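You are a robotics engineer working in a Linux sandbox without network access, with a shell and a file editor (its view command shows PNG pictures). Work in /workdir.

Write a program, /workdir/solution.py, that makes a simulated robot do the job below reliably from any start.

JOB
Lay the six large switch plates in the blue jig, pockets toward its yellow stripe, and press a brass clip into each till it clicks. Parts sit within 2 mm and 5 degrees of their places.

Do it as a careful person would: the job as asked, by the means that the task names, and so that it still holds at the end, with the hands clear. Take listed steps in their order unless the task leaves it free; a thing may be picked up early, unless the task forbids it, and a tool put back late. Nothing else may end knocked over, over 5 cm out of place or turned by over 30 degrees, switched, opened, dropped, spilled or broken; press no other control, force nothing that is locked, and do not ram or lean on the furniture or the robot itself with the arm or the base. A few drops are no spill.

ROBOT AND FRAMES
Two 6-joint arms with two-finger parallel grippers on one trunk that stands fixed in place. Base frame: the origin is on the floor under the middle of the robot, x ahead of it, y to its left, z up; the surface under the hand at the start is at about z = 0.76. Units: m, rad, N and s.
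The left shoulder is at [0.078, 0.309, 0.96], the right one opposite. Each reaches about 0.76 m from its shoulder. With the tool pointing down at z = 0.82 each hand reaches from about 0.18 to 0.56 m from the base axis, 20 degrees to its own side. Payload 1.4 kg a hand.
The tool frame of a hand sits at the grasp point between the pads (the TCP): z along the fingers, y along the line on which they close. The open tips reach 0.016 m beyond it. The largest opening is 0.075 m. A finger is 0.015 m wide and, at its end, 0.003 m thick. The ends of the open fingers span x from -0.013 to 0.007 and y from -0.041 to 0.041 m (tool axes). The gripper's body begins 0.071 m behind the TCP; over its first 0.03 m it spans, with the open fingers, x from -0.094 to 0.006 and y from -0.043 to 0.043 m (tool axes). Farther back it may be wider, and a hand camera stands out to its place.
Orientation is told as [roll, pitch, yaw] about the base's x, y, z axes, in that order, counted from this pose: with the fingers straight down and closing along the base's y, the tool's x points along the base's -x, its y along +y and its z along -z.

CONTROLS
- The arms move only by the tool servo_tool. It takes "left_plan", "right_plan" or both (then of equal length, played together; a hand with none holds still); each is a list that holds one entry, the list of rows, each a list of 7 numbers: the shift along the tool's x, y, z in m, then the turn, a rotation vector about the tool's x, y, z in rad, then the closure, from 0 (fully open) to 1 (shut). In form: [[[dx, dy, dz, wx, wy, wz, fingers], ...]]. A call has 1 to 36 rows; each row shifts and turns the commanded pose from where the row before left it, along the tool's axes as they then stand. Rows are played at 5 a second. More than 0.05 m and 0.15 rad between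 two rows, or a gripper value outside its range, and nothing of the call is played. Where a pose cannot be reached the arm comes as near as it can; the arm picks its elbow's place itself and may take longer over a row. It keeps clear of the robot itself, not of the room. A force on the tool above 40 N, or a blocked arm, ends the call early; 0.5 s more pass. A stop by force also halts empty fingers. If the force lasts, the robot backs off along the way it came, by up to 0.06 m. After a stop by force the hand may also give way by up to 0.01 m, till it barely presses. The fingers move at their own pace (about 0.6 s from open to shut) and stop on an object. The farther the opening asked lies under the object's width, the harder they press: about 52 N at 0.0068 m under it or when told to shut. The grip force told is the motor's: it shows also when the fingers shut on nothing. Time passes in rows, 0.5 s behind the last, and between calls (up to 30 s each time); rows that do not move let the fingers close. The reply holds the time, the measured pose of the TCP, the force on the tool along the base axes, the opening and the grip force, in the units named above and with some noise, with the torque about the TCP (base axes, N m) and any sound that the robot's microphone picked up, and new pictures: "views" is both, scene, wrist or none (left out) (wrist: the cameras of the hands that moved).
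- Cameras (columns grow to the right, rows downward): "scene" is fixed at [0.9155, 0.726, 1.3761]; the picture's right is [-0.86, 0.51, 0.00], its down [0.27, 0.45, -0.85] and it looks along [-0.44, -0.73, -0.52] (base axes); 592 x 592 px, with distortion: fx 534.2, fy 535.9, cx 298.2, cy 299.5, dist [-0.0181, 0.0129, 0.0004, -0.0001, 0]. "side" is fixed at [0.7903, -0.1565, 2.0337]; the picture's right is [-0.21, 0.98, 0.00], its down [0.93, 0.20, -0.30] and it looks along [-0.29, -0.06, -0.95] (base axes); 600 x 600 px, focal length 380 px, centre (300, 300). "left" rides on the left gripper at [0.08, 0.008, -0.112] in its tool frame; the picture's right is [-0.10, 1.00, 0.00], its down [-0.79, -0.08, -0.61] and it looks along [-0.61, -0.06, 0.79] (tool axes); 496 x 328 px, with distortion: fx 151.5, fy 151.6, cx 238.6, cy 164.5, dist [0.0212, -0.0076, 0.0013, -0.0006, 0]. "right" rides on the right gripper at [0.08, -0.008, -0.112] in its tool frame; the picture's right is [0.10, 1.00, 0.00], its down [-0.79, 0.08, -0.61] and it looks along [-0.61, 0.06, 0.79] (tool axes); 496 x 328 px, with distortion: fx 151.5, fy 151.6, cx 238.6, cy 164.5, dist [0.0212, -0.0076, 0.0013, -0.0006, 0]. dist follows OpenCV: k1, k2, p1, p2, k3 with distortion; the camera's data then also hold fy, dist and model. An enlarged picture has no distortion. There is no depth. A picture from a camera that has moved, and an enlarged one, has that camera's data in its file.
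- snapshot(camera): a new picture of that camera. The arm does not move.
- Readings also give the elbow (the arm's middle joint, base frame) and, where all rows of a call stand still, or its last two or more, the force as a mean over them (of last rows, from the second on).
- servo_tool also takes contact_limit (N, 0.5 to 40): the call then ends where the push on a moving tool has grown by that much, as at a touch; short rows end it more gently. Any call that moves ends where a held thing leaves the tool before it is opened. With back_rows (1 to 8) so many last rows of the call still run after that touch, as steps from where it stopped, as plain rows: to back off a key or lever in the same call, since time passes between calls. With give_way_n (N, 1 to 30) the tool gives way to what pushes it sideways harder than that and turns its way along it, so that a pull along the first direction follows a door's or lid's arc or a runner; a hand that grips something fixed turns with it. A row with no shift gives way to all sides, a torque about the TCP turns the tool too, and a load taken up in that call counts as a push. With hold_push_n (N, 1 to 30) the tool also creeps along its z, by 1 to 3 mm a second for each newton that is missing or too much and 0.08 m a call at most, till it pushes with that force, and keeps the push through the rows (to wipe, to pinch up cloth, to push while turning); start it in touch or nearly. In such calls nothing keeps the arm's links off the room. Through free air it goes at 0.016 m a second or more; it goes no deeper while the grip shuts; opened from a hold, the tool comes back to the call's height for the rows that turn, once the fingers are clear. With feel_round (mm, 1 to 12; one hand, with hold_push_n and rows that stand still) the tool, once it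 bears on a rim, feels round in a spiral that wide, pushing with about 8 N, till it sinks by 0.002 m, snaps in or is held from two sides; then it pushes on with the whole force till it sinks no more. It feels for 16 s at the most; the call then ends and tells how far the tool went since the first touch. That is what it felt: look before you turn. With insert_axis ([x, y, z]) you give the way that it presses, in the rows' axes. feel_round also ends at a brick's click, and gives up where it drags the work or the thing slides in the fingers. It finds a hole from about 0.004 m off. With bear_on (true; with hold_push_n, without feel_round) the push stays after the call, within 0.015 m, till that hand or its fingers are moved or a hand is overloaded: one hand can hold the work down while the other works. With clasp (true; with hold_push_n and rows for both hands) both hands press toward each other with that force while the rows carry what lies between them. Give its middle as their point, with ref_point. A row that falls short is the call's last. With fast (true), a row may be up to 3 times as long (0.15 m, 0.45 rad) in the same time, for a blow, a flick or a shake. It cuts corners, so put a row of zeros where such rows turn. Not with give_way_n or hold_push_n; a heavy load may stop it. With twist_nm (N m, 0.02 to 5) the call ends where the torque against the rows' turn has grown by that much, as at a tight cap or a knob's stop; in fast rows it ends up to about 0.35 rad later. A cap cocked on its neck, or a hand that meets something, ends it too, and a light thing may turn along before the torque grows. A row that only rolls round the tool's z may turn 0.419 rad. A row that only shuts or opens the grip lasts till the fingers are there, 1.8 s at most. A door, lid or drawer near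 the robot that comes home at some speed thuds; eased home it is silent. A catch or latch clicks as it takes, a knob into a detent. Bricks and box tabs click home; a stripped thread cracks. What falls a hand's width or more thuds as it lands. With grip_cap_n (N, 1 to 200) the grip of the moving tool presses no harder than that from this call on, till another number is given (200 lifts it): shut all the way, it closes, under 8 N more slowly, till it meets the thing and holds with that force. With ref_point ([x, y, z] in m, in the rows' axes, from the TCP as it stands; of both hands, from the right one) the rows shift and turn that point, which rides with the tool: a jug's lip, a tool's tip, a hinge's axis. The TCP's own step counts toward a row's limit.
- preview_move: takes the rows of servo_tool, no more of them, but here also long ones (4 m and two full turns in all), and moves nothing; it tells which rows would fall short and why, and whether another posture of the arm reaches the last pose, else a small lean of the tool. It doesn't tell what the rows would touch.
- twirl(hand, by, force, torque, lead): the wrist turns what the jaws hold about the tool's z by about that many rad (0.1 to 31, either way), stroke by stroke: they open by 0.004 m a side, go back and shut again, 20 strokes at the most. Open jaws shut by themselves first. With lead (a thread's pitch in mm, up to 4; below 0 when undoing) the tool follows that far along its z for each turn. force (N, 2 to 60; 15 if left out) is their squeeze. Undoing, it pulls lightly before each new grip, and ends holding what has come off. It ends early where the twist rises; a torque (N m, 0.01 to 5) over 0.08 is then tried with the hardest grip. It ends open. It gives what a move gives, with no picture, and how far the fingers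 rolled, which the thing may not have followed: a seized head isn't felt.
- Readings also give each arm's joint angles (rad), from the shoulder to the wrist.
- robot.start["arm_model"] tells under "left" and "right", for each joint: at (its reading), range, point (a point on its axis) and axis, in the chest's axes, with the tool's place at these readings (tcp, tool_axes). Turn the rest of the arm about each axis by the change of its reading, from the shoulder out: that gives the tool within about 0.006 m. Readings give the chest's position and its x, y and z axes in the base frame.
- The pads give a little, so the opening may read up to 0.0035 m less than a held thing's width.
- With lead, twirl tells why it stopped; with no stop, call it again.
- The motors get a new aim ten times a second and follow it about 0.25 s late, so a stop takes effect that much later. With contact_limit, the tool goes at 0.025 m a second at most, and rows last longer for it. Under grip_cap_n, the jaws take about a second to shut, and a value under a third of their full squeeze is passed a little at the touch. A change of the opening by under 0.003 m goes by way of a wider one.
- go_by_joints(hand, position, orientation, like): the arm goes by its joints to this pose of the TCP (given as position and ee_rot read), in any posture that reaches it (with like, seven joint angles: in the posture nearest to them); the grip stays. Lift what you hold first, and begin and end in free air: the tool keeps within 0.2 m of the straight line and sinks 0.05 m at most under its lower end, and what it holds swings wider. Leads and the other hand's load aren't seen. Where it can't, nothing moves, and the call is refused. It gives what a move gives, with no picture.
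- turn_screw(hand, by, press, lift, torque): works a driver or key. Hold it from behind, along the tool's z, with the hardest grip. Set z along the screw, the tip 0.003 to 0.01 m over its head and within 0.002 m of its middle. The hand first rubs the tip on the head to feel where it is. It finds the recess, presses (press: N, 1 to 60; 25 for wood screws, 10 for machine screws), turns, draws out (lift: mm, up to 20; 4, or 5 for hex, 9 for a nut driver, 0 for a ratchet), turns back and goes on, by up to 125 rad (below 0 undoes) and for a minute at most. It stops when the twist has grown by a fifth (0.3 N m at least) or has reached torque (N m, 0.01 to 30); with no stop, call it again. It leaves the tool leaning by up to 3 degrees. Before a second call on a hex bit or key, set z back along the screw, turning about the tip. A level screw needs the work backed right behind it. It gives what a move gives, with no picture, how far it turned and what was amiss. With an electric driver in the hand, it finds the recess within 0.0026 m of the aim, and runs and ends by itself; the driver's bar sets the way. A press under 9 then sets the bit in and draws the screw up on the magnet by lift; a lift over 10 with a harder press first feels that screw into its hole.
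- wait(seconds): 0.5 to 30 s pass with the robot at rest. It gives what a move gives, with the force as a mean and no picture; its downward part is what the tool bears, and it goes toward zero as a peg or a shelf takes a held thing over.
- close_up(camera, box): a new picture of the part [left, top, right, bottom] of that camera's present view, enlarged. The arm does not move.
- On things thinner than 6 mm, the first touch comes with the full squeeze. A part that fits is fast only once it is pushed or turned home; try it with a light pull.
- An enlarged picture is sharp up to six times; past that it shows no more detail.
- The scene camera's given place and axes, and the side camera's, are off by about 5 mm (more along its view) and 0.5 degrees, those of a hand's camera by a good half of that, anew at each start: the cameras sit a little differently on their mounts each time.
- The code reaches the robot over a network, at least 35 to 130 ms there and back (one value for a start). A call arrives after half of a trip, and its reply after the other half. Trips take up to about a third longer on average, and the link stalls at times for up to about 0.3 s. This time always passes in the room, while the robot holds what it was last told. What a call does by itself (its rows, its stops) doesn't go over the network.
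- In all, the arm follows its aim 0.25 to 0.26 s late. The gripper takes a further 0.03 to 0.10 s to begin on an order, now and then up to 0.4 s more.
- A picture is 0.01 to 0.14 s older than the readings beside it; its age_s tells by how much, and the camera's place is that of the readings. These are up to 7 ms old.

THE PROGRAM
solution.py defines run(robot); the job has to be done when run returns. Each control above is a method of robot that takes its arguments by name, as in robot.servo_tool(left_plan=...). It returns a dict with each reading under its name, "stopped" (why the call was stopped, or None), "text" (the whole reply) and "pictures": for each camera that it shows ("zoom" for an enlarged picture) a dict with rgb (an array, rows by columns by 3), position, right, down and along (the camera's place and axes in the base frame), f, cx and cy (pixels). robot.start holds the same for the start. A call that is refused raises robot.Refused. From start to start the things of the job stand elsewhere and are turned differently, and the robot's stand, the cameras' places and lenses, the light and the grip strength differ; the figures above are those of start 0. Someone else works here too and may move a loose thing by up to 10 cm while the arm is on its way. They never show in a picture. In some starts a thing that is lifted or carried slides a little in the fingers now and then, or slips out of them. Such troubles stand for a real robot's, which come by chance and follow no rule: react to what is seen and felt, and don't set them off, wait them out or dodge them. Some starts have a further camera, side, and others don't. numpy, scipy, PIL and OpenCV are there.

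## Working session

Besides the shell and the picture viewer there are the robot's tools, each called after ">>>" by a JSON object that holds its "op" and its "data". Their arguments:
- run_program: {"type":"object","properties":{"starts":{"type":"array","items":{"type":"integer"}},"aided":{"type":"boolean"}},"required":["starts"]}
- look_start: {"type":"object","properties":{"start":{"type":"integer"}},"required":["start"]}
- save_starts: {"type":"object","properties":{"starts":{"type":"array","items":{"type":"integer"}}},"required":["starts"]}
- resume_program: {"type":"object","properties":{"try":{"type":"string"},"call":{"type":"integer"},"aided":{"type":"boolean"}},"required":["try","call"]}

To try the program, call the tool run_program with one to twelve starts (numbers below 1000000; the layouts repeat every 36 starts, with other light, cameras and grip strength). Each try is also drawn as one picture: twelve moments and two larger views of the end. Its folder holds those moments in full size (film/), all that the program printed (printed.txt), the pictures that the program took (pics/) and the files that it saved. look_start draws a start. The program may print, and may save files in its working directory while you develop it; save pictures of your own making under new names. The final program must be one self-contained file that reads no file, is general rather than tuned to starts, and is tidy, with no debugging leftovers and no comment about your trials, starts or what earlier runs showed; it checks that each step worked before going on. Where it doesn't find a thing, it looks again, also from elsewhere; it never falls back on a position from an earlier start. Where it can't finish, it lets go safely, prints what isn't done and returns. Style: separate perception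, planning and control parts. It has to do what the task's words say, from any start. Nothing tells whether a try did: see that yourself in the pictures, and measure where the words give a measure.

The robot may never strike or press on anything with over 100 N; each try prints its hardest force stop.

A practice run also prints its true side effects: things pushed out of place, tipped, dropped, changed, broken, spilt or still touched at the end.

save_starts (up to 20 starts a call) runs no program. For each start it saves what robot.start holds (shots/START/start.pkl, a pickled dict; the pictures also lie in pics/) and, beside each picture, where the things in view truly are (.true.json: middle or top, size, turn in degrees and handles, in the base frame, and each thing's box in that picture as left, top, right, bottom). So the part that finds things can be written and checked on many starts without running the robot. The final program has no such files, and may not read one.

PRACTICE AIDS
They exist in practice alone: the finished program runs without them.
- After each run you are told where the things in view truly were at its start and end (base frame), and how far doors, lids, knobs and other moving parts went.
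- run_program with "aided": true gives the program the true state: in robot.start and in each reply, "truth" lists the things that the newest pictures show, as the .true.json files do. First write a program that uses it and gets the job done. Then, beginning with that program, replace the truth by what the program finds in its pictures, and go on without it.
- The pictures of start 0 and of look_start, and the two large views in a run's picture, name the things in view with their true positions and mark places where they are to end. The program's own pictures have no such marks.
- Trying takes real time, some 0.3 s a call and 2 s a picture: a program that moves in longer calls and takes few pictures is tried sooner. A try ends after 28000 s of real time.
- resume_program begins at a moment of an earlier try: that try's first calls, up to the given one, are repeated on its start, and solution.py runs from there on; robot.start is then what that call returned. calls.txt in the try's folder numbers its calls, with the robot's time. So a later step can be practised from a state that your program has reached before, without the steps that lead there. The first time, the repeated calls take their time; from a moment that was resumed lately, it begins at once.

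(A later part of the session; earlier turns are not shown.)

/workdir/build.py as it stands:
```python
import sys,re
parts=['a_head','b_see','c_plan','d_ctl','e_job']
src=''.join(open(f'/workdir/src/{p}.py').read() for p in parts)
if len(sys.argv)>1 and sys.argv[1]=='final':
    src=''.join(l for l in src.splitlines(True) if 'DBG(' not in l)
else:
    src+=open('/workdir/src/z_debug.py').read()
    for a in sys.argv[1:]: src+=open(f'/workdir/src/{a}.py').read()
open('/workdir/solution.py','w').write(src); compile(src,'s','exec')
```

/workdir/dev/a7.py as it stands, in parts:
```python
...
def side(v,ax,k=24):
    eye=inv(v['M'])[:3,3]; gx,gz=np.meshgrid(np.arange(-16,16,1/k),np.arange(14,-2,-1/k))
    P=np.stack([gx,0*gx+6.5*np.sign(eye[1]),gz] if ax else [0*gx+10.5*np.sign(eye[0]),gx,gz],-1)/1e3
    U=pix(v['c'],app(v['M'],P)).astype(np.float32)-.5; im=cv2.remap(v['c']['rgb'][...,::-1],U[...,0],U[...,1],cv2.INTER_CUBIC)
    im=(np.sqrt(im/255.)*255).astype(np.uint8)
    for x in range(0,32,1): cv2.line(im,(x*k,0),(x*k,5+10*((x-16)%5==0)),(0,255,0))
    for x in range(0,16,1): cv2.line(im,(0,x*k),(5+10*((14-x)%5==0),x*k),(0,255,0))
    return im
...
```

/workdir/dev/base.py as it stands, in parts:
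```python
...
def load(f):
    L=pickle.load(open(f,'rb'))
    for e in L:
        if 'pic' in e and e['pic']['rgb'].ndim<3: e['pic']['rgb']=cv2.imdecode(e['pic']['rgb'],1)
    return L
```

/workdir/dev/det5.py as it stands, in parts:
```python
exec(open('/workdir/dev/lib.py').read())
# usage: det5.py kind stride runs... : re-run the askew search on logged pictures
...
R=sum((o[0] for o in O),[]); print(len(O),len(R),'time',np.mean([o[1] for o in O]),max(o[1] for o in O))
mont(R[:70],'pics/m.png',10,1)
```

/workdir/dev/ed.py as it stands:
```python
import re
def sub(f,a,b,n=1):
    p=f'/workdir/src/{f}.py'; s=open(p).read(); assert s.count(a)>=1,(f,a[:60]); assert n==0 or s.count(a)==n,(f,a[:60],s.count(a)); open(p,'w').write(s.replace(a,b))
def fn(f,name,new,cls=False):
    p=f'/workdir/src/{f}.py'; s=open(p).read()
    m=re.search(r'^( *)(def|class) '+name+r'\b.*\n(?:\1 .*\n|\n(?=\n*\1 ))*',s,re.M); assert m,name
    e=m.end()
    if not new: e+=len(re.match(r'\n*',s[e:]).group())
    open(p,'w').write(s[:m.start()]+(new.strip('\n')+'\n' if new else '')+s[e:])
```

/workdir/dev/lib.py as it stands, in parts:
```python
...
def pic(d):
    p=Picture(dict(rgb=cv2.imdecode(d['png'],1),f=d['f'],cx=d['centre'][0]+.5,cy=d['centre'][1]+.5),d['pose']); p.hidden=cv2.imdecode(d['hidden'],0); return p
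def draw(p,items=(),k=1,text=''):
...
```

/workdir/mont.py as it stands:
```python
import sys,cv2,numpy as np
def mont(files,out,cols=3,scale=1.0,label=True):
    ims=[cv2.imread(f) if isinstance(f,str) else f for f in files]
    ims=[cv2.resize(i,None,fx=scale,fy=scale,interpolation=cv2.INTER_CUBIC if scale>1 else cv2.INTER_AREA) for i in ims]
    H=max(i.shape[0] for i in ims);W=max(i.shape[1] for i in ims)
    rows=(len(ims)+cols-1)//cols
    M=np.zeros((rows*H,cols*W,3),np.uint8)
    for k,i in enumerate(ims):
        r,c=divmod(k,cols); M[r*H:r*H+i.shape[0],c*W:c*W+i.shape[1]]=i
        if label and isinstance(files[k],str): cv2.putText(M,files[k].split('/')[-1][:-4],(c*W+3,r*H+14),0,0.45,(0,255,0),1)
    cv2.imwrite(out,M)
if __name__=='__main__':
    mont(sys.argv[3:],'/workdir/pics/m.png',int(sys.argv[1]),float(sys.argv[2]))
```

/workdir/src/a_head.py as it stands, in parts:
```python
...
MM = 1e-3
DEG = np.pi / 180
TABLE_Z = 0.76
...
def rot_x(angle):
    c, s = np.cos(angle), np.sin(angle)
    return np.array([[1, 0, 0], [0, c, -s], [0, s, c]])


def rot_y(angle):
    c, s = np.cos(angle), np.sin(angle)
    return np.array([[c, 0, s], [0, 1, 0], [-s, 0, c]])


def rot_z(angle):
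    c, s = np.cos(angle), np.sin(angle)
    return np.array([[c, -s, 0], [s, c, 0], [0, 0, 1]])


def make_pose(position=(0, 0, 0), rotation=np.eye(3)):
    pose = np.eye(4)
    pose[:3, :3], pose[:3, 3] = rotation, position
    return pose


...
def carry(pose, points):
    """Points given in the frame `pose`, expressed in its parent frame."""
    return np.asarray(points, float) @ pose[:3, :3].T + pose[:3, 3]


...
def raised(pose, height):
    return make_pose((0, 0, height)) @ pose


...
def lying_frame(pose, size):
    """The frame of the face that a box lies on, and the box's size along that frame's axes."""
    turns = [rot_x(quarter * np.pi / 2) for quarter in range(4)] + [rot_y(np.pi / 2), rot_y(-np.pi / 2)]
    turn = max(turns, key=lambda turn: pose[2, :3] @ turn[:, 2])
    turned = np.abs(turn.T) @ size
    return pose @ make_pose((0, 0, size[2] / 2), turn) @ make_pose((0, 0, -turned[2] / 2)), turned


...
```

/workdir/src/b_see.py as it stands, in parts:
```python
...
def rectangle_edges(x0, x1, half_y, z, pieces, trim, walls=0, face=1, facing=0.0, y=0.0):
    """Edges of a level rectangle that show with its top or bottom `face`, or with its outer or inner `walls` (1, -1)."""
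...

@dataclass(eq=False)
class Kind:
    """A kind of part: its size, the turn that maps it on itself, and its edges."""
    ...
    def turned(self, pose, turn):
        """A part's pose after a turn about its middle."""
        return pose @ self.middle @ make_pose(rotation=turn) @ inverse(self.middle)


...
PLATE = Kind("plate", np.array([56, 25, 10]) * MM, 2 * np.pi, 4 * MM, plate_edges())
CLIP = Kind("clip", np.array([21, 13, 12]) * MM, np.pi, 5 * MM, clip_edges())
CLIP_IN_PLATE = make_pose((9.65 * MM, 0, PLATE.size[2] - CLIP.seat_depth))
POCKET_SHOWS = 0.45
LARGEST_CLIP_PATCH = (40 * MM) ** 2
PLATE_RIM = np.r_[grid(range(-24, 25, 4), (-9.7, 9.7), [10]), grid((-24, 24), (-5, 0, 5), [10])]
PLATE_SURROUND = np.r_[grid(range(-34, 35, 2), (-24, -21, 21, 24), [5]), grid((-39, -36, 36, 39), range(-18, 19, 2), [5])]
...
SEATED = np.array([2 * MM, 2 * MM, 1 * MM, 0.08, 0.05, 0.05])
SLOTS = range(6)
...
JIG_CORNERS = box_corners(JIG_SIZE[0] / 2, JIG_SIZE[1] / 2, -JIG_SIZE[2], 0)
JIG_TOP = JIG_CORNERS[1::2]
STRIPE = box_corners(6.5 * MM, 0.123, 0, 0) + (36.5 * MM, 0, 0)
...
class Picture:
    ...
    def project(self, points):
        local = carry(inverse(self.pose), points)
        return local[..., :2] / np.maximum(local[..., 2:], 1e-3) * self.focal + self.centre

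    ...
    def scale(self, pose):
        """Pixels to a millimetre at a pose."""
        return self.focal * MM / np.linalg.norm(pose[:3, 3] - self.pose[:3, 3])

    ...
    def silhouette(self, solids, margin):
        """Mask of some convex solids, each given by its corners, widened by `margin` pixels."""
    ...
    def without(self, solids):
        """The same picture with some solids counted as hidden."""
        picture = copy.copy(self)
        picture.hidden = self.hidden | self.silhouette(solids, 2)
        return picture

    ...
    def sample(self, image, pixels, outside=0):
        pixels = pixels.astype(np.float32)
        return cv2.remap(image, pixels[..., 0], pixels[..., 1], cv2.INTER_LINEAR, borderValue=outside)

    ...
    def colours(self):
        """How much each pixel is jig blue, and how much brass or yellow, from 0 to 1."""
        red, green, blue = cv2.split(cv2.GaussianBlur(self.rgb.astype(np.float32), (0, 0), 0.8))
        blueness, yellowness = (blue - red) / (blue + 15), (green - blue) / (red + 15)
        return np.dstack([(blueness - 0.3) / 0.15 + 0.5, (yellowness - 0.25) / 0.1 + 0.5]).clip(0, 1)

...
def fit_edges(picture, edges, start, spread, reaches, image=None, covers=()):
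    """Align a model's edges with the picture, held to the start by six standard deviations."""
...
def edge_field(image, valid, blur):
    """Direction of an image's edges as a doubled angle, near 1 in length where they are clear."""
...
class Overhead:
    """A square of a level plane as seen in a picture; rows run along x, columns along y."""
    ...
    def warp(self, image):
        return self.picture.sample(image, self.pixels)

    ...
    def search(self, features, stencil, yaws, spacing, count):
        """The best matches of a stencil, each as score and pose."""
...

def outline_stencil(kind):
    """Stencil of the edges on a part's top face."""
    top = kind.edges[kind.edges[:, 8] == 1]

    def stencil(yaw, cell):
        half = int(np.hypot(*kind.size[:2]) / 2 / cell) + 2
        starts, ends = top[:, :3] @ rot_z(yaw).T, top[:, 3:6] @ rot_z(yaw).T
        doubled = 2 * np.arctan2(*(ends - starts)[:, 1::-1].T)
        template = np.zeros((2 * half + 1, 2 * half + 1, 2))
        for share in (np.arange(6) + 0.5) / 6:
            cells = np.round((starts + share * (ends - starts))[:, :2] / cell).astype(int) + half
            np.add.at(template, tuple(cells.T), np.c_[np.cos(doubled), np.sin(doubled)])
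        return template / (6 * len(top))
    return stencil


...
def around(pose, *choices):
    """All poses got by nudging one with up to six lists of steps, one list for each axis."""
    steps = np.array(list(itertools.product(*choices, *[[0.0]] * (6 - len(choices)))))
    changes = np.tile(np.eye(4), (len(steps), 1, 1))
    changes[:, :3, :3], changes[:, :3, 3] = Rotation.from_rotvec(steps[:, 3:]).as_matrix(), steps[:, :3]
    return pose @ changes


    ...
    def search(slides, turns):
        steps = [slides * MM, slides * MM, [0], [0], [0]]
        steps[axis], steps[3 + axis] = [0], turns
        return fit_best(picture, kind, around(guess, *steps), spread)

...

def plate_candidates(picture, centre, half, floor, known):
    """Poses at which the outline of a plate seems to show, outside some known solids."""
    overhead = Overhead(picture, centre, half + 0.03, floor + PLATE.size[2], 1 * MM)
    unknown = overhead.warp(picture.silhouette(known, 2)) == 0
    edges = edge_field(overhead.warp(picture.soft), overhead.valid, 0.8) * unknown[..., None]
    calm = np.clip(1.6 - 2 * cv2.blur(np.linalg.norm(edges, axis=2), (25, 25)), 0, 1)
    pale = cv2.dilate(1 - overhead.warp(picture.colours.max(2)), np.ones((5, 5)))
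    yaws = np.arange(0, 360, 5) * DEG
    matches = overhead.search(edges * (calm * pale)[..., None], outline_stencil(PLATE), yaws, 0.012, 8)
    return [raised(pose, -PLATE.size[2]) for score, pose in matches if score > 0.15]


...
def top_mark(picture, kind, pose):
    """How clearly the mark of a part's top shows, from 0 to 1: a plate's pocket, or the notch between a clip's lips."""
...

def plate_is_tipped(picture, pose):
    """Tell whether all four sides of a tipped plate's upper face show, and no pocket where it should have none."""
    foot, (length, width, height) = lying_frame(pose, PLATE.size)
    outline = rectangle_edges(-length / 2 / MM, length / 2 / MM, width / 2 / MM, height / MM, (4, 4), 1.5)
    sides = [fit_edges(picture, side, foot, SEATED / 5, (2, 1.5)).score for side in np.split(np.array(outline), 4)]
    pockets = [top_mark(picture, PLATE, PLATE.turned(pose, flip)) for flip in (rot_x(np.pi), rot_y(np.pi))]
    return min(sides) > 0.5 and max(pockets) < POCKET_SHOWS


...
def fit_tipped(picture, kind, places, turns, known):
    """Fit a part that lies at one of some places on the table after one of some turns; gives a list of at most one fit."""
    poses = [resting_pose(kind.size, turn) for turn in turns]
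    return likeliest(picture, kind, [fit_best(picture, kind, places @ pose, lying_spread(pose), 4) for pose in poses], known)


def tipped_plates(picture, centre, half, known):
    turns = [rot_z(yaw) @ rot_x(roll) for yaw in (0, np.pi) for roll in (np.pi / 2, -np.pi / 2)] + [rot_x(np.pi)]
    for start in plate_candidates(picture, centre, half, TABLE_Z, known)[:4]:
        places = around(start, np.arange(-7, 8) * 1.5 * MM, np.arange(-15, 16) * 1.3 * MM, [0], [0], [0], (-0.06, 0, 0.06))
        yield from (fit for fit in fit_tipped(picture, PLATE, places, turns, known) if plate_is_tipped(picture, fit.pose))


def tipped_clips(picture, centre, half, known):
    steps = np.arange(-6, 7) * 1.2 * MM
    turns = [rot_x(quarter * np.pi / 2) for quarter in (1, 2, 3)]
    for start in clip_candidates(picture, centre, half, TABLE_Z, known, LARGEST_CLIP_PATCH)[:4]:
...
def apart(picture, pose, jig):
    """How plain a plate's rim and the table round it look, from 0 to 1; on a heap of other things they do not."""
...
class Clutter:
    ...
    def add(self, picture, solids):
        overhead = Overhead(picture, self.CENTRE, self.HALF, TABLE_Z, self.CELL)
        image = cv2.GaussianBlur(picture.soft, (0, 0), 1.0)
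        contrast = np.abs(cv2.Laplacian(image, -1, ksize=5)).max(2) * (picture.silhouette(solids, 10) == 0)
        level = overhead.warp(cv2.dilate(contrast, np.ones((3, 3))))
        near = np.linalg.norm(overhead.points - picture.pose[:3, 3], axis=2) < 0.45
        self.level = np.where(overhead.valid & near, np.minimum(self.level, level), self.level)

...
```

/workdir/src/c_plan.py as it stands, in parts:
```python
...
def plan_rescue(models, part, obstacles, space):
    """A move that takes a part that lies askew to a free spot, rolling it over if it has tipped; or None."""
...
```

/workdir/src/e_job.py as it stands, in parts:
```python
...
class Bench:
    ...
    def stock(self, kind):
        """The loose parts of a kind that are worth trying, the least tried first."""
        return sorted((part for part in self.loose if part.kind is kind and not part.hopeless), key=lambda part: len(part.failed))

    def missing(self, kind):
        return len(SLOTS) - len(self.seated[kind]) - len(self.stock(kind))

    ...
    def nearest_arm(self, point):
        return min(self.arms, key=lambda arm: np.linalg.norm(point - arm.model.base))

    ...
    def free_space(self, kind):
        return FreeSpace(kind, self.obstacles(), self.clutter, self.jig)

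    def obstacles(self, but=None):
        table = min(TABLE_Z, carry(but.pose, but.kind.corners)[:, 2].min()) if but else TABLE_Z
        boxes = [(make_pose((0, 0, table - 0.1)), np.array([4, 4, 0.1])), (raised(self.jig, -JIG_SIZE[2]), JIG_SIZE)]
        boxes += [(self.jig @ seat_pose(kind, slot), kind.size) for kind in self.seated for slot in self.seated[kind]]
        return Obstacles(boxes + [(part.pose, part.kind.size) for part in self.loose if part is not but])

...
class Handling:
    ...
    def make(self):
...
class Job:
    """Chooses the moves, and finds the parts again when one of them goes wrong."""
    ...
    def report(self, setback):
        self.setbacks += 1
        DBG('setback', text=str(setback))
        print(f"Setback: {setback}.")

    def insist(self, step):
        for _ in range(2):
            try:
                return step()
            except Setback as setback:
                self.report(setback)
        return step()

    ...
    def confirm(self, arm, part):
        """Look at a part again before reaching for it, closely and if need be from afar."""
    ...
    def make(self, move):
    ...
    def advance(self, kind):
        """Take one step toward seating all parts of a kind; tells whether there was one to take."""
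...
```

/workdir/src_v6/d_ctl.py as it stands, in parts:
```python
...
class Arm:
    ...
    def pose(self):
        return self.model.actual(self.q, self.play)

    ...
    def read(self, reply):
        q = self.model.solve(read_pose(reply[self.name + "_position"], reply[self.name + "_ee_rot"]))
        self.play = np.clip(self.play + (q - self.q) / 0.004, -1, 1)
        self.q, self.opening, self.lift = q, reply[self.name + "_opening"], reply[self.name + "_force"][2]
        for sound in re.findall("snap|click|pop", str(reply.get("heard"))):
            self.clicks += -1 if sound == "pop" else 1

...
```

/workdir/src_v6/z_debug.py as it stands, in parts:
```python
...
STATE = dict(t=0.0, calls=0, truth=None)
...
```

```bash
cd /workdir; cp -r src src_v7; cat > /tmp/e1.py <<'EOF'
exec(open('/workdir/dev/ed.py').read())
fn('b_see','outline_stencil','''
def outline_stencil(top):
    """Stencil of the edges on a part's upper face."""
    def stencil(yaw, cell):
        half = int(np.linalg.norm(top[:, :2], axis=1).max() / cell) + 4
        starts, ends = top[:, :3] @ rot_z(yaw).T, top[:, 3:6] @ rot_z(yaw).T
        doubled = 2 * np.arctan2(*(ends - starts)[:, 1::-1].T)
        template = np.zeros((2 * half + 1, 2 * half + 1, 2))
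        for share in (np.arange(6) + 0.5) / 6:
            cells = np.round((starts + share * (ends - starts))[:, :2] / cell).astype(int) + half
            np.add.at(template, tuple(cells.T), np.c_[np.cos(doubled), np.sin(doubled)])
        return template / (6 * len(top))
    return stencil
''')
fn('b_see','plate_candidates','''
def plate_candidates(picture, centre, half, floor, known, top=PLATE_TOP):
    """Poses on a floor over which the edges of a plate's upper face seem to show, outside some known solids."""
    height = top[0, 2]
    overhead = Overhead(picture, centre, half + 0.03, floor + height, 1 * MM)
    unknown = overhead.warp(picture.silhouette(known, 2)) == 0
    edges = edge_field(overhead.warp(picture.soft), overhead.valid, 0.8) * unknown[..., None]
    calm = np.clip(1.6 - 2 * cv2.blur(np.linalg.norm(edges, axis=2), (25, 25)), 0, 1)
    pale = cv2.dilate(1 - overhead.warp(picture.colours.max(2)), np.ones((5, 5)))
    yaws = np.arange(0, 360, 5) * DEG
    matches = overhead.search(edges * (calm * pale)[..., None], outline_stencil(top), yaws, 0.012, 8)
    return [raised(pose, -height) for score, pose in matches if score > 0.15]
''')
sub('b_see','''POCKET_SHOWS = 0.45
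''','''PLATE_TOP = PLATE.edges[PLATE.edges[:, 8] == 1]
POCKET_SHOWS = 0.45
''')
sub('b_see','''@dataclass(eq=False)
class Kind:''','''def upper_edges(size):
    """Edges of the upper face of a box, four pieces to a side."""
    length, width, height = size / MM
    return np.array(rectangle_edges(-length / 2, length / 2, width / 2, height, (4, 4), 1.5))


@dataclass(eq=False)
class Kind:''')
fn('b_see','plate_is_tipped','''
def plate_is_tipped(picture, pose):
    """Tell whether all four sides of a tipped plate's upper face show, and no pocket where it should have none."""
    foot, size = lying_frame(pose, PLATE.size)
    sides = [fit_edges(picture, side, foot, SEATED / 5, (2, 1.5)).score for side in np.split(upper_edges(size), 4)]
    pockets = [top_mark(picture, PLATE, PLATE.turned(pose, flip)) for flip in (rot_x(np.pi), rot_y(np.pi))]
    return min(sides) > 0.5 and max(pockets) < POCKET_SHOWS
''')
fn('b_see','tipped_plates','''
def tipped_plates(picture, centre, half, known):
    steps = np.arange(-4, 5) * 1.3 * MM
    on_side = [rot_z(yaw) @ rot_x(roll) for yaw in (0, np.pi) for roll in (np.pi / 2, -np.pi / 2)]
    for turns in (on_side, [rot_x(np.pi)]):
        top = upper_edges(np.abs(turns[0]) @ PLATE.size)
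        for start in plate_candidates(picture, centre, half, TABLE_Z, known, top)[:5]:
            places = around(start, steps, steps, [0], [0], [0], (-0.06, 0, 0.06))
            yield from (fit for fit in fit_tipped(picture, PLATE, places, turns, known) if plate_is_tipped(picture, fit.pose))
''')
EOF
python3 /tmp/e1.py
cat > /tmp/t10.py <<'EOF'
exec(open('/workdir/dev/lib.py').read())
cv2.setNumThreads(1)
K=pickle.load(open('/tmp/side.pkl','rb')); ims=[]; print(len(K))
top=upper_edges(np.array([56,10,25])*MM)
for s,J,e,at in K:
    p=pic(e['picture']); known=[carry(J,STRIPE)]; q=p.without([carry(J,JIG_TOP)])
    C=plate_candidates(q,e['point'][:2],0.05 if e['close'] else 0.14,TABLE_Z,known,top)
    near=[i for i,c in enumerate(C) if np.linalg.norm(c[:2,3]-at[:2])<0.03]
    out=f"{s} {e['call']} cand {near}/{len(C)}"; steps = np.arange(-4, 5) * 1.3 * MM
    F=[]
    for i in near[:3]:
        start=C[i]; turns = [rot_z(yaw) @ rot_x(roll) for yaw in (0, np.pi) for roll in (np.pi / 2, -np.pi / 2)]
        places = around(start, steps, steps, [0], [0], [0], (-0.06, 0, 0.06))
        F.append((fit_tipped(q,PLATE,places,turns,known)[0],i))
    if F:
        f,i=max(F,key=lambda f:f[0].score)
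        foot, size = lying_frame(f.pose, PLATE.size)
        sides = [fit_edges(q, side, foot, SEATED / 5, (2, 1.5)).score for side in np.split(upper_edges(size), 4)]
        pockets = [top_mark(q, PLATE, PLATE.turned(f.pose, flip)) for flip in (rot_x(np.pi), rot_y(np.pi))]
        out+=f" #{i} score {f.score:.2f} seen {f.seen:.2f} up {np.round(f.pose[:3,2],1)} sides {np.round(sides,2)} pk {np.round(pockets,2)} {top_mark(q,PLATE,f.pose):.2f} apart {apart(p,f.pose,J):.2f}"
    c=p.project(at); k=200/(p.scale(make_pose(at))*100)
    im=cv2.getRectSubPix(draw(p,[(PLATE.edges,f.pose)] if F else [],k),(200,200),tuple(map(float,c*k))); cv2.putText(im,f"{s} {e['call']}",(2,12),0,.4,(0,0,255)); ims.append(im)
    print(out)
mont(ims,'pics/m.png',8,1)
EOF
OMP_NUM_THREADS=1 python3 /tmp/t10.py
```

```text
31
20 142 cand [0, 2, 3]/8 #0 score 0.97 seen 1.00 up [1.  0.2 0. ] sides [1.   0.96 1.   1.  ] pk [0.19 0.01] 0.00 apart 0.18
20 144 cand [0, 1, 3, 4, 6]/8 #0 score 0.98 seen 1.00 up [1.  0.2 0. ] sides [1. 1. 1. 1.] pk [0.03 0.1 ] 0.00 apart 0.00
20 146 cand [0, 1, 2, 3, 4, 6, 7]/8 #0 score 0.72 seen 1.00 up [-1.  -0.2 -0. ] sides [0.25 1.   1.   1.  ] pk [0. 0.] 0.18 apart 0.00
20 148 cand [0, 2, 5, 7]/8 #0 score 0.95 seen 1.00 up [1.  0.2 0. ] sides [1.   0.98 1.   1.  ] pk [0.09 0.  ] 0.00 apart 0.28
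20 150 cand [0, 1, 3, 7]/8 #0 score 0.99 seen 1.00 up [1.  0.2 0. ] sides [1. 1. 1. 1.] pk [0.08 0.05] 0.00 apart 0.36
20 154 cand [0, 1, 4, 6]/8 #0 score 1.00 seen 1.00 up [1.  0.2 0. ] sides [1. 1. 1. 1.] pk [0.16 0.1 ] 0.00 apart 0.24
20 156 cand [0, 1]/8 #0 score 1.00 seen 0.98 up [1.  0.2 0. ] sides [1. 1. 1. 1.] pk [0.2  0.11] 0.00 apart 0.08
20 158 cand [0, 6]/8 #0 score 0.95 seen 1.00 up [ 1.   0.2 -0. ] sides [1. 1. 1. 1.] pk [0.02 0.12] 0.00 apart 0.01
23 141 cand [0, 7]/8 #0 score 0.76 seen 1.00 up [-0.3 -1.  -0. ] sides [1.   1.   0.75 1.  ] pk [0. 0.] 0.39 apart 0.00
23 143 cand [0, 4, 7]/8 #0 score 0.81 seen 1.00 up [-0.3 -1.  -0. ] sides [1. 1. 1. 1.] pk [0. 0.] 0.61 apart 0.00
23 147 cand [0]/8 #0 score 0.77 seen 0.85 up [-0.3 -1.  -0. ] sides [1. 1. 1. 1.] pk [0. 0.] 0.50 apart 0.00
23 149 cand [0, 3, 4, 5]/8 #0 score 0.94 seen 1.00 up [-0.3 -1.  -0. ] sides [1. 1. 1. 1.] pk [0. 0.] 1.00 apart 0.00
23 153 cand [0, 3, 4, 5]/8 #0 score 0.73 seen 1.00 up [-0.3 -1.  -0. ] sides [1.   1.   0.75 1.  ] pk [0. 0.] 0.48 apart 0.00
26 140 cand [0, 6]/8 #0 score 0.79 seen 1.00 up [-0.3 -1.  -0. ] sides [1. 1. 1. 1.] pk [0. 0.] 0.38 apart 0.00
26 142 cand [0, 4]/8 #0 score 0.74 seen 1.00 up [-0.3 -1.  -0. ] sides [1. 1. 1. 1.] pk [0. 0.] 0.33 apart 0.00
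26 144 cand [0, 5]/8 #0 score 0.72 seen 0.94 up [-0.3 -1.   0. ] sides [1. 1. 1. 1.] pk [0. 0.] 0.56 apart 0.00
26 146 cand [0, 4]/8 #0 score 0.73 seen 0.85 up [-0.3 -1.  -0. ] sides [1. 1. 0. 1.] pk [0. 0.] 0.61 apart 0.00
26 148 cand [0, 2, 5]/8 #0 score 1.00 seen 1.00 up [-0.3 -1.  -0. ] sides [1. 1. 1. 1.] pk [0. 0.] 1.00 apart 0.00
26 152 cand [0, 1, 3, 5, 6]/8 #0 score 0.72 seen 1.00 up [-0.3 -1.  -0. ] sides [0.25 1.   0.14 1.  ] pk [0. 0.] 0.78 apart 0.00
29 144 cand [0]/8 #0 score 0.98 seen 1.00 up [ 0.9 -0.5 -0. ] sides [1. 1. 1. 1.] pk [0.   0.06] 0.00 apart 0.00
29 146 cand [0, 6]/8 #0 score 0.81 seen 1.00 up [-0.9  0.5  0. ] sides [1. 1. 1. 1.] pk [0. 0.] 0.72 apart 0.00
29 148 cand [0]/8 #0 score 1.00 seen 0.65 up [ 0.9 -0.5 -0. ] sides [1. 1. 0. 1.] pk [0. 0.] 0.00 apart 0.00
29 150 cand [0]/8 #0 score 1.00 seen 0.82 up [ 0.9 -0.5 -0. ] sides [1. 1. 0. 1.] pk [0. 0.] 1.00 apart 0.00
29 152 cand [0]/8 #0 score 0.95 seen 1.00 up [ 0.9 -0.5 -0. ] sides [1. 1. 1. 1.] pk [0.18 0.14] 0.00 apart 0.00
29 154 cand [0, 2]/8 #0 score 0.82 seen 0.94 up [-0.9  0.5 -0. ] sides [1. 1. 0. 1.] pk [0. 0.] 0.40 apart 0.00
29 156 cand [0, 1, 5, 6]/8 #0 score 0.74 seen 1.00 up [-0.9  0.5  0. ] sides [1. 1. 1. 1.] pk [0. 0.] 0.50 apart 0.00
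24 141 cand [1, 2]/8 #1 score 0.71 seen 1.00 up [-1.   0.3 -0. ] sides [0.5  1.   1.   0.25] pk [0. 0.] 0.94 apart 0.80
24 143 cand [1, 3]/8 #1 score 0.65 seen 1.00 up [ 1.  -0.3 -0. ] sides [0.   1.   0.   0.25] pk [0.05 0.03] 0.00 apart 0.56
24 145 cand [0, 4]/8 #0 score 0.77 seen 1.00 up [-1.   0.3 -0. ] sides [1.   1.   0.75 0.25] pk [0. 0.] 0.83 apart 0.63
24 147 cand [0, 1]/8 #1 score 0.84 seen 1.00 up [-1.   0.3 -0. ] sides [0.75 1.   0.75 0.5 ] pk [0. 0.] 1.00 apart 0.54
24 149 cand [0, 2]/8 #0 score 0.92 seen 1.00 up [-1.   0.3 -0. ] sides [1. 1. 1. 1.] pk [0. 0.] 0.89 apart 0.80
```

View /workdir/pics/m.png

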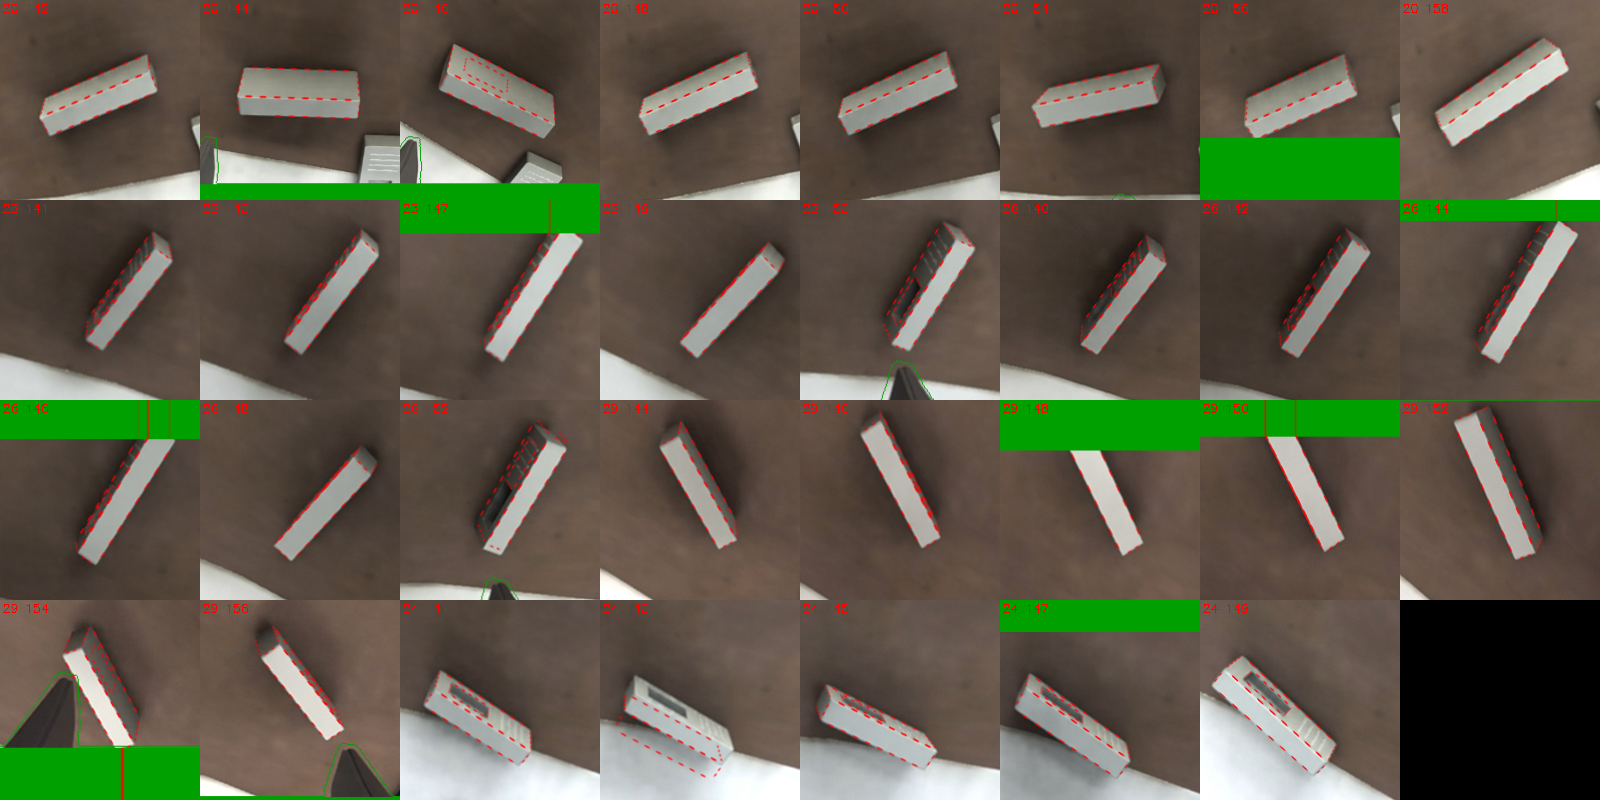

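```bash
cd /workdir; cat > /tmp/e2.py <<'EOF'
exec(open('/workdir/dev/ed.py').read())
fn('b_see','apart','''
def apart(picture, pose, jig):
    """How plain a plate's rim and the table round it look, from 0 to 1; on a heap of other things they do not."""
    foot, size = lying_frame(pose, PLATE.size)
    inset = np.array([9, 9, 0]) * MM
    rim = PLATE_RIM * (size - inset) / (PLATE.size - inset)
    known = picture.silhouette([carry(jig, JIG_CORNERS)], 12) | picture.silhouette([carry(pose, PLATE.corners)], 3)
    roughness, level = picture.roughness(pose), 0.0
    for points, hidden in ((rim, picture.hidden), (PLATE_SURROUND, picture.hidden | known)):
        pixels = picture.project(carry(foot, points))[None]
        shown = picture.sample(hidden, pixels, 1) == 0
        level += picture.sample(roughness, pixels)[shown].sum() / max(shown.sum(), 10)
    return np.clip((0.035 - level) / 0.021, 0, 1)
''')
EOF
python3 /tmp/e2.py; OMP_NUM_THREADS=1 python3 /tmp/t10.py | awk '{print $1,$2,$NF}' | tr '\n' ';'; echo; OMP_NUM_THREADS=1 timeout 550 python3 dev/det5.py plate 1 022_start20 022_start23 022_start24 022_start26 022_start29
```

```text
31  31;20 142 1.00;20 144 1.00;20 146 1.00;20 148 1.00;20 150 1.00;20 154 1.00;20 156 1.00;20 158 1.00;23 141 1.00;23 143 1.00;23 147 1.00;23 149 1.00;23 153 1.00;26 140 1.00;26 142 1.00;26 144 1.00;26 146 1.00;26 148 1.00;26 152 1.00;29 144 1.00;29 146 1.00;29 148 1.00;29 150 1.00;29 152 1.00;29 154 1.00;29 156 1.00;24 141 1.00;24 143 1.00;24 145 1.00;24 147 1.00;24 149 1.00;
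56 27 time 7.766870843512671 8.599053144454956
```

View /workdir/pics/m.png

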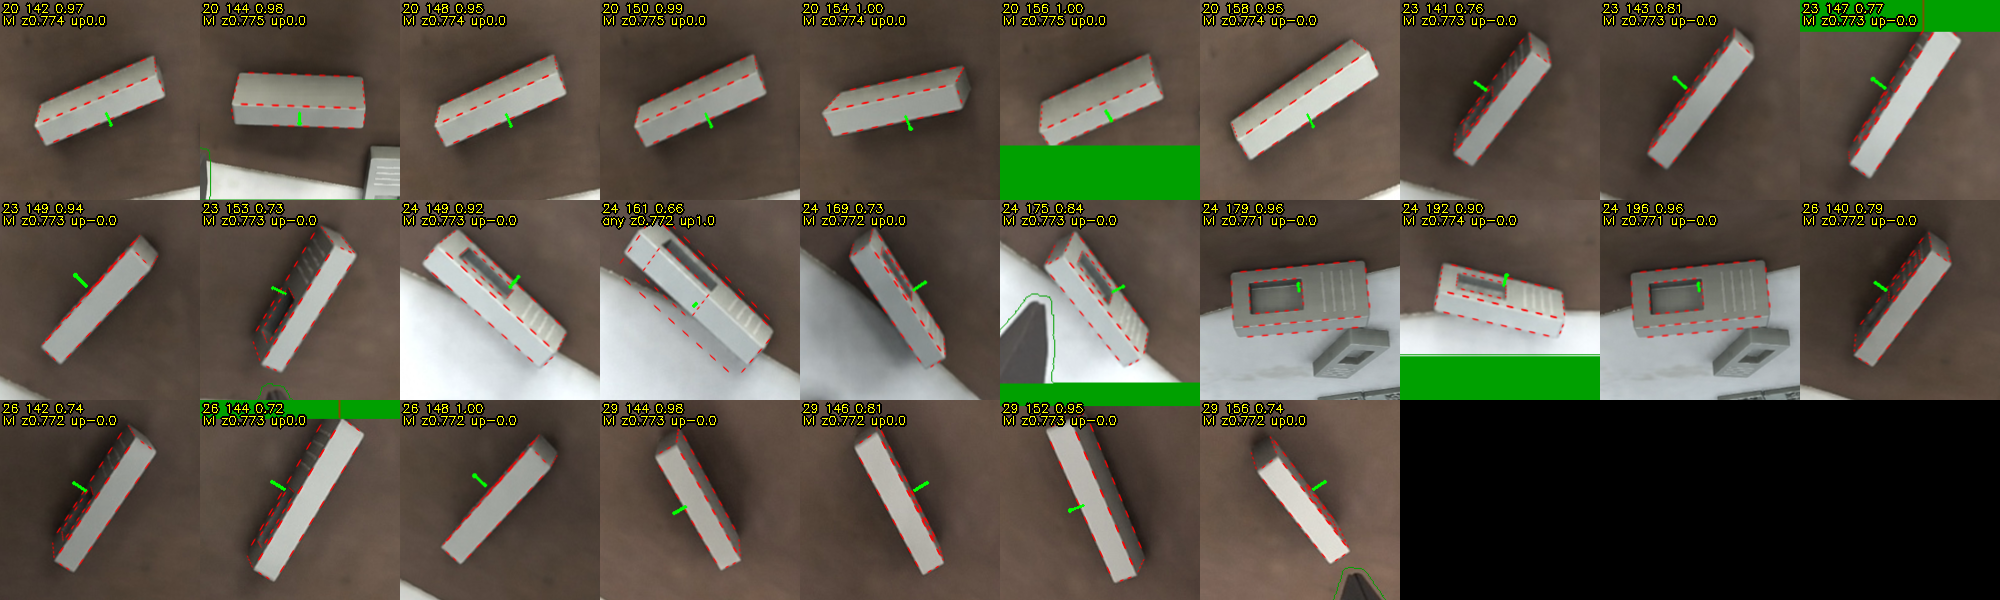

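```bash
cd /workdir; ls runs | grep -E '^02[01]' | tr '\n' ' '; OMP_NUM_THREADS=1 timeout 570 python3 dev/det5.py plate 3 $(ls runs | grep '^021')
```

```text
020_start10 020_start12 020_start14 020_start15 020_start16 020_start18 020_start19 020_start20 020_start21 020_start6 021_start20 021_start23 021_start24 021_start26 021_start27 021_start28 021_start29 021_start31 54 15 time 7.172874243171127 8.675919532775879
```

View /workdir/pics/m.png

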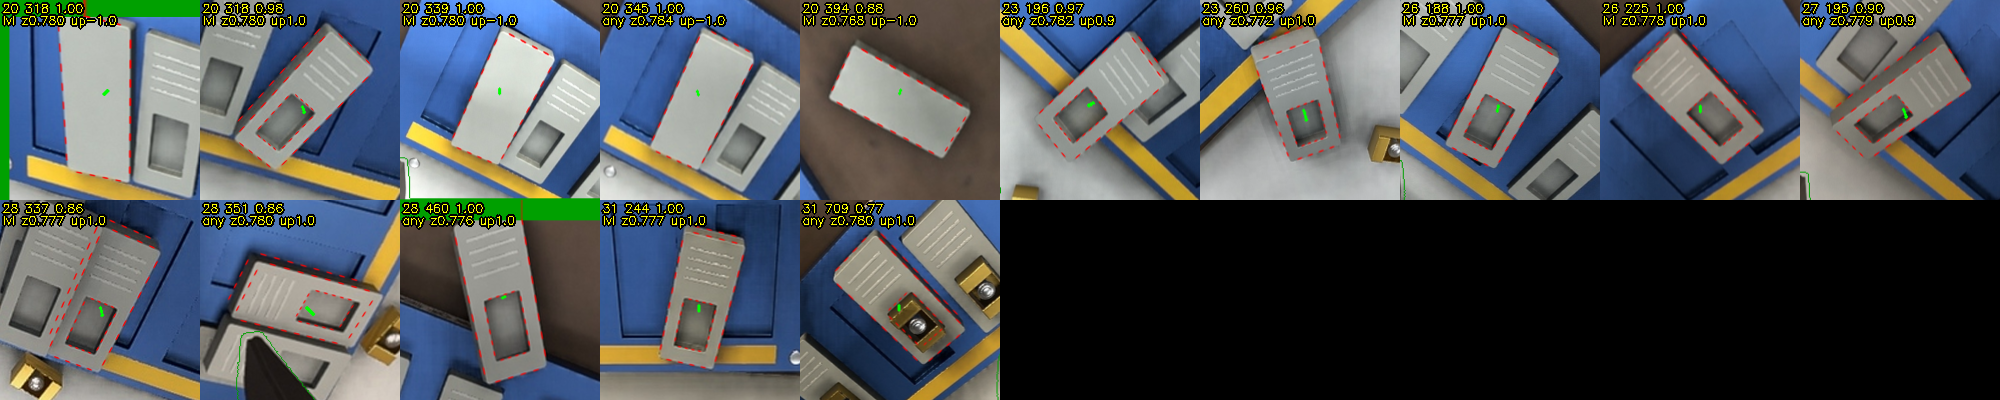

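```bash
cd /workdir; OMP_NUM_THREADS=1 timeout 570 python3 dev/det4.py plate $(ls runs | grep '^020')
```

```text
tp 165 [0.717 0.758 0.779 0.935] fp 0 [] miss 1 time 1.2658137671918754
```

View /workdir/pics/m.png

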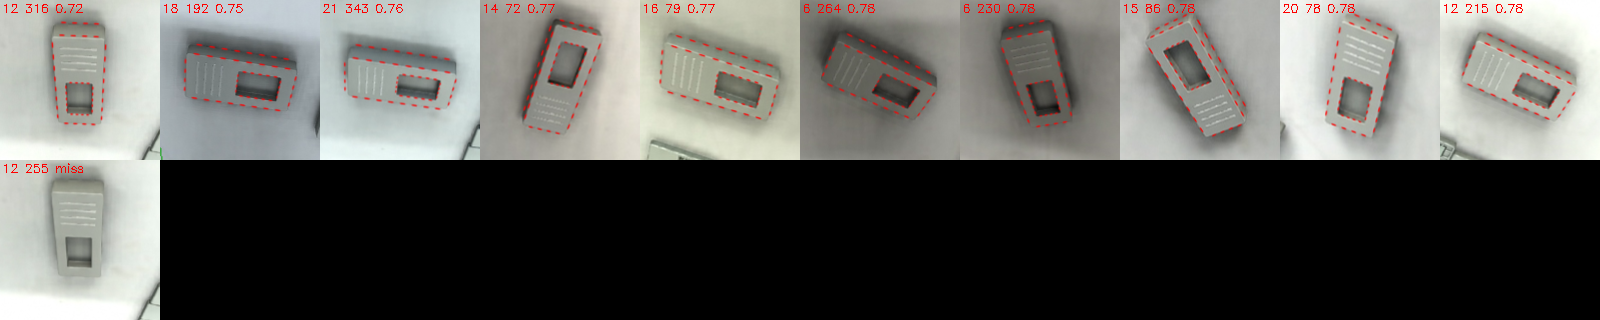

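```bash
cd /workdir; cat > src/x7.py <<'EOF'

# ---- a plate and a clip are tipped on purpose, then righted (development only)
LIMIT = 2000
_fit_lying = fit_lying; _fake = []
def fit_lying(picture, kind, guess):
    if not _fake: return _fit_lying(picture, kind, guess)
    fit = _fit_lying(picture, kind, kind.turned(guess, rot_x(np.pi)))
    fit.pose = kind.turned(fit.pose, rot_x(np.pi))
    return fit
def _tip(job, part):
    bench = job.bench
    job.confirm(bench.nearest_arm(part.pose[:3, 3]), part)
    part.pose = part.kind.turned(part.pose, rot_x(np.pi)); part.askew = True
    move = plan_rescue(bench.models, part, bench.obstacles(but=part), bench.free_space(part.kind))
    print('tip', part.kind.name, move and round(move.grasp.tilt / DEG))
    _fake.append(1)
    try: job.make(move)
    finally: _fake.clear()
    bench.search(part.kind, 0)
def _work(self):
    bench = self.bench
    self.insist(bench.calibrate); self.insist(bench.survey)
    bench.open_slots = lambda kind: list(SLOTS)
    for kind in (CLIP, PLATE):
        part = min(bench.stock(kind), key=lambda p: abs(np.hypot(*(p.pose[:3, 3] - bench.nearest_arm(p.pose[:3, 3]).model.base)[:2]) - 0.4))
        try:
            _tip(self, part)
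            odd = [p for p in bench.stock(kind) if p.askew]
            print('after tip', [p.pose[:3, 2] for p in odd], bench.missing(kind), STATE['t'])
            if odd and kind is PLATE: _tip(self, odd[0])
        except Setback as s: print(s)
        for _ in range(20):
            odd = [p for p in bench.stock(kind) if p.askew]
            if not odd and not bench.leads[kind]: break
            try: self.advance(kind)
            except Setback as s: self.report(s)
        print(kind.name, 'askew left', len(odd), 'missing', bench.missing(kind), STATE['t'])
Job.work = _work
EOF
python3 build.py x7
```

```text
(no output)
```

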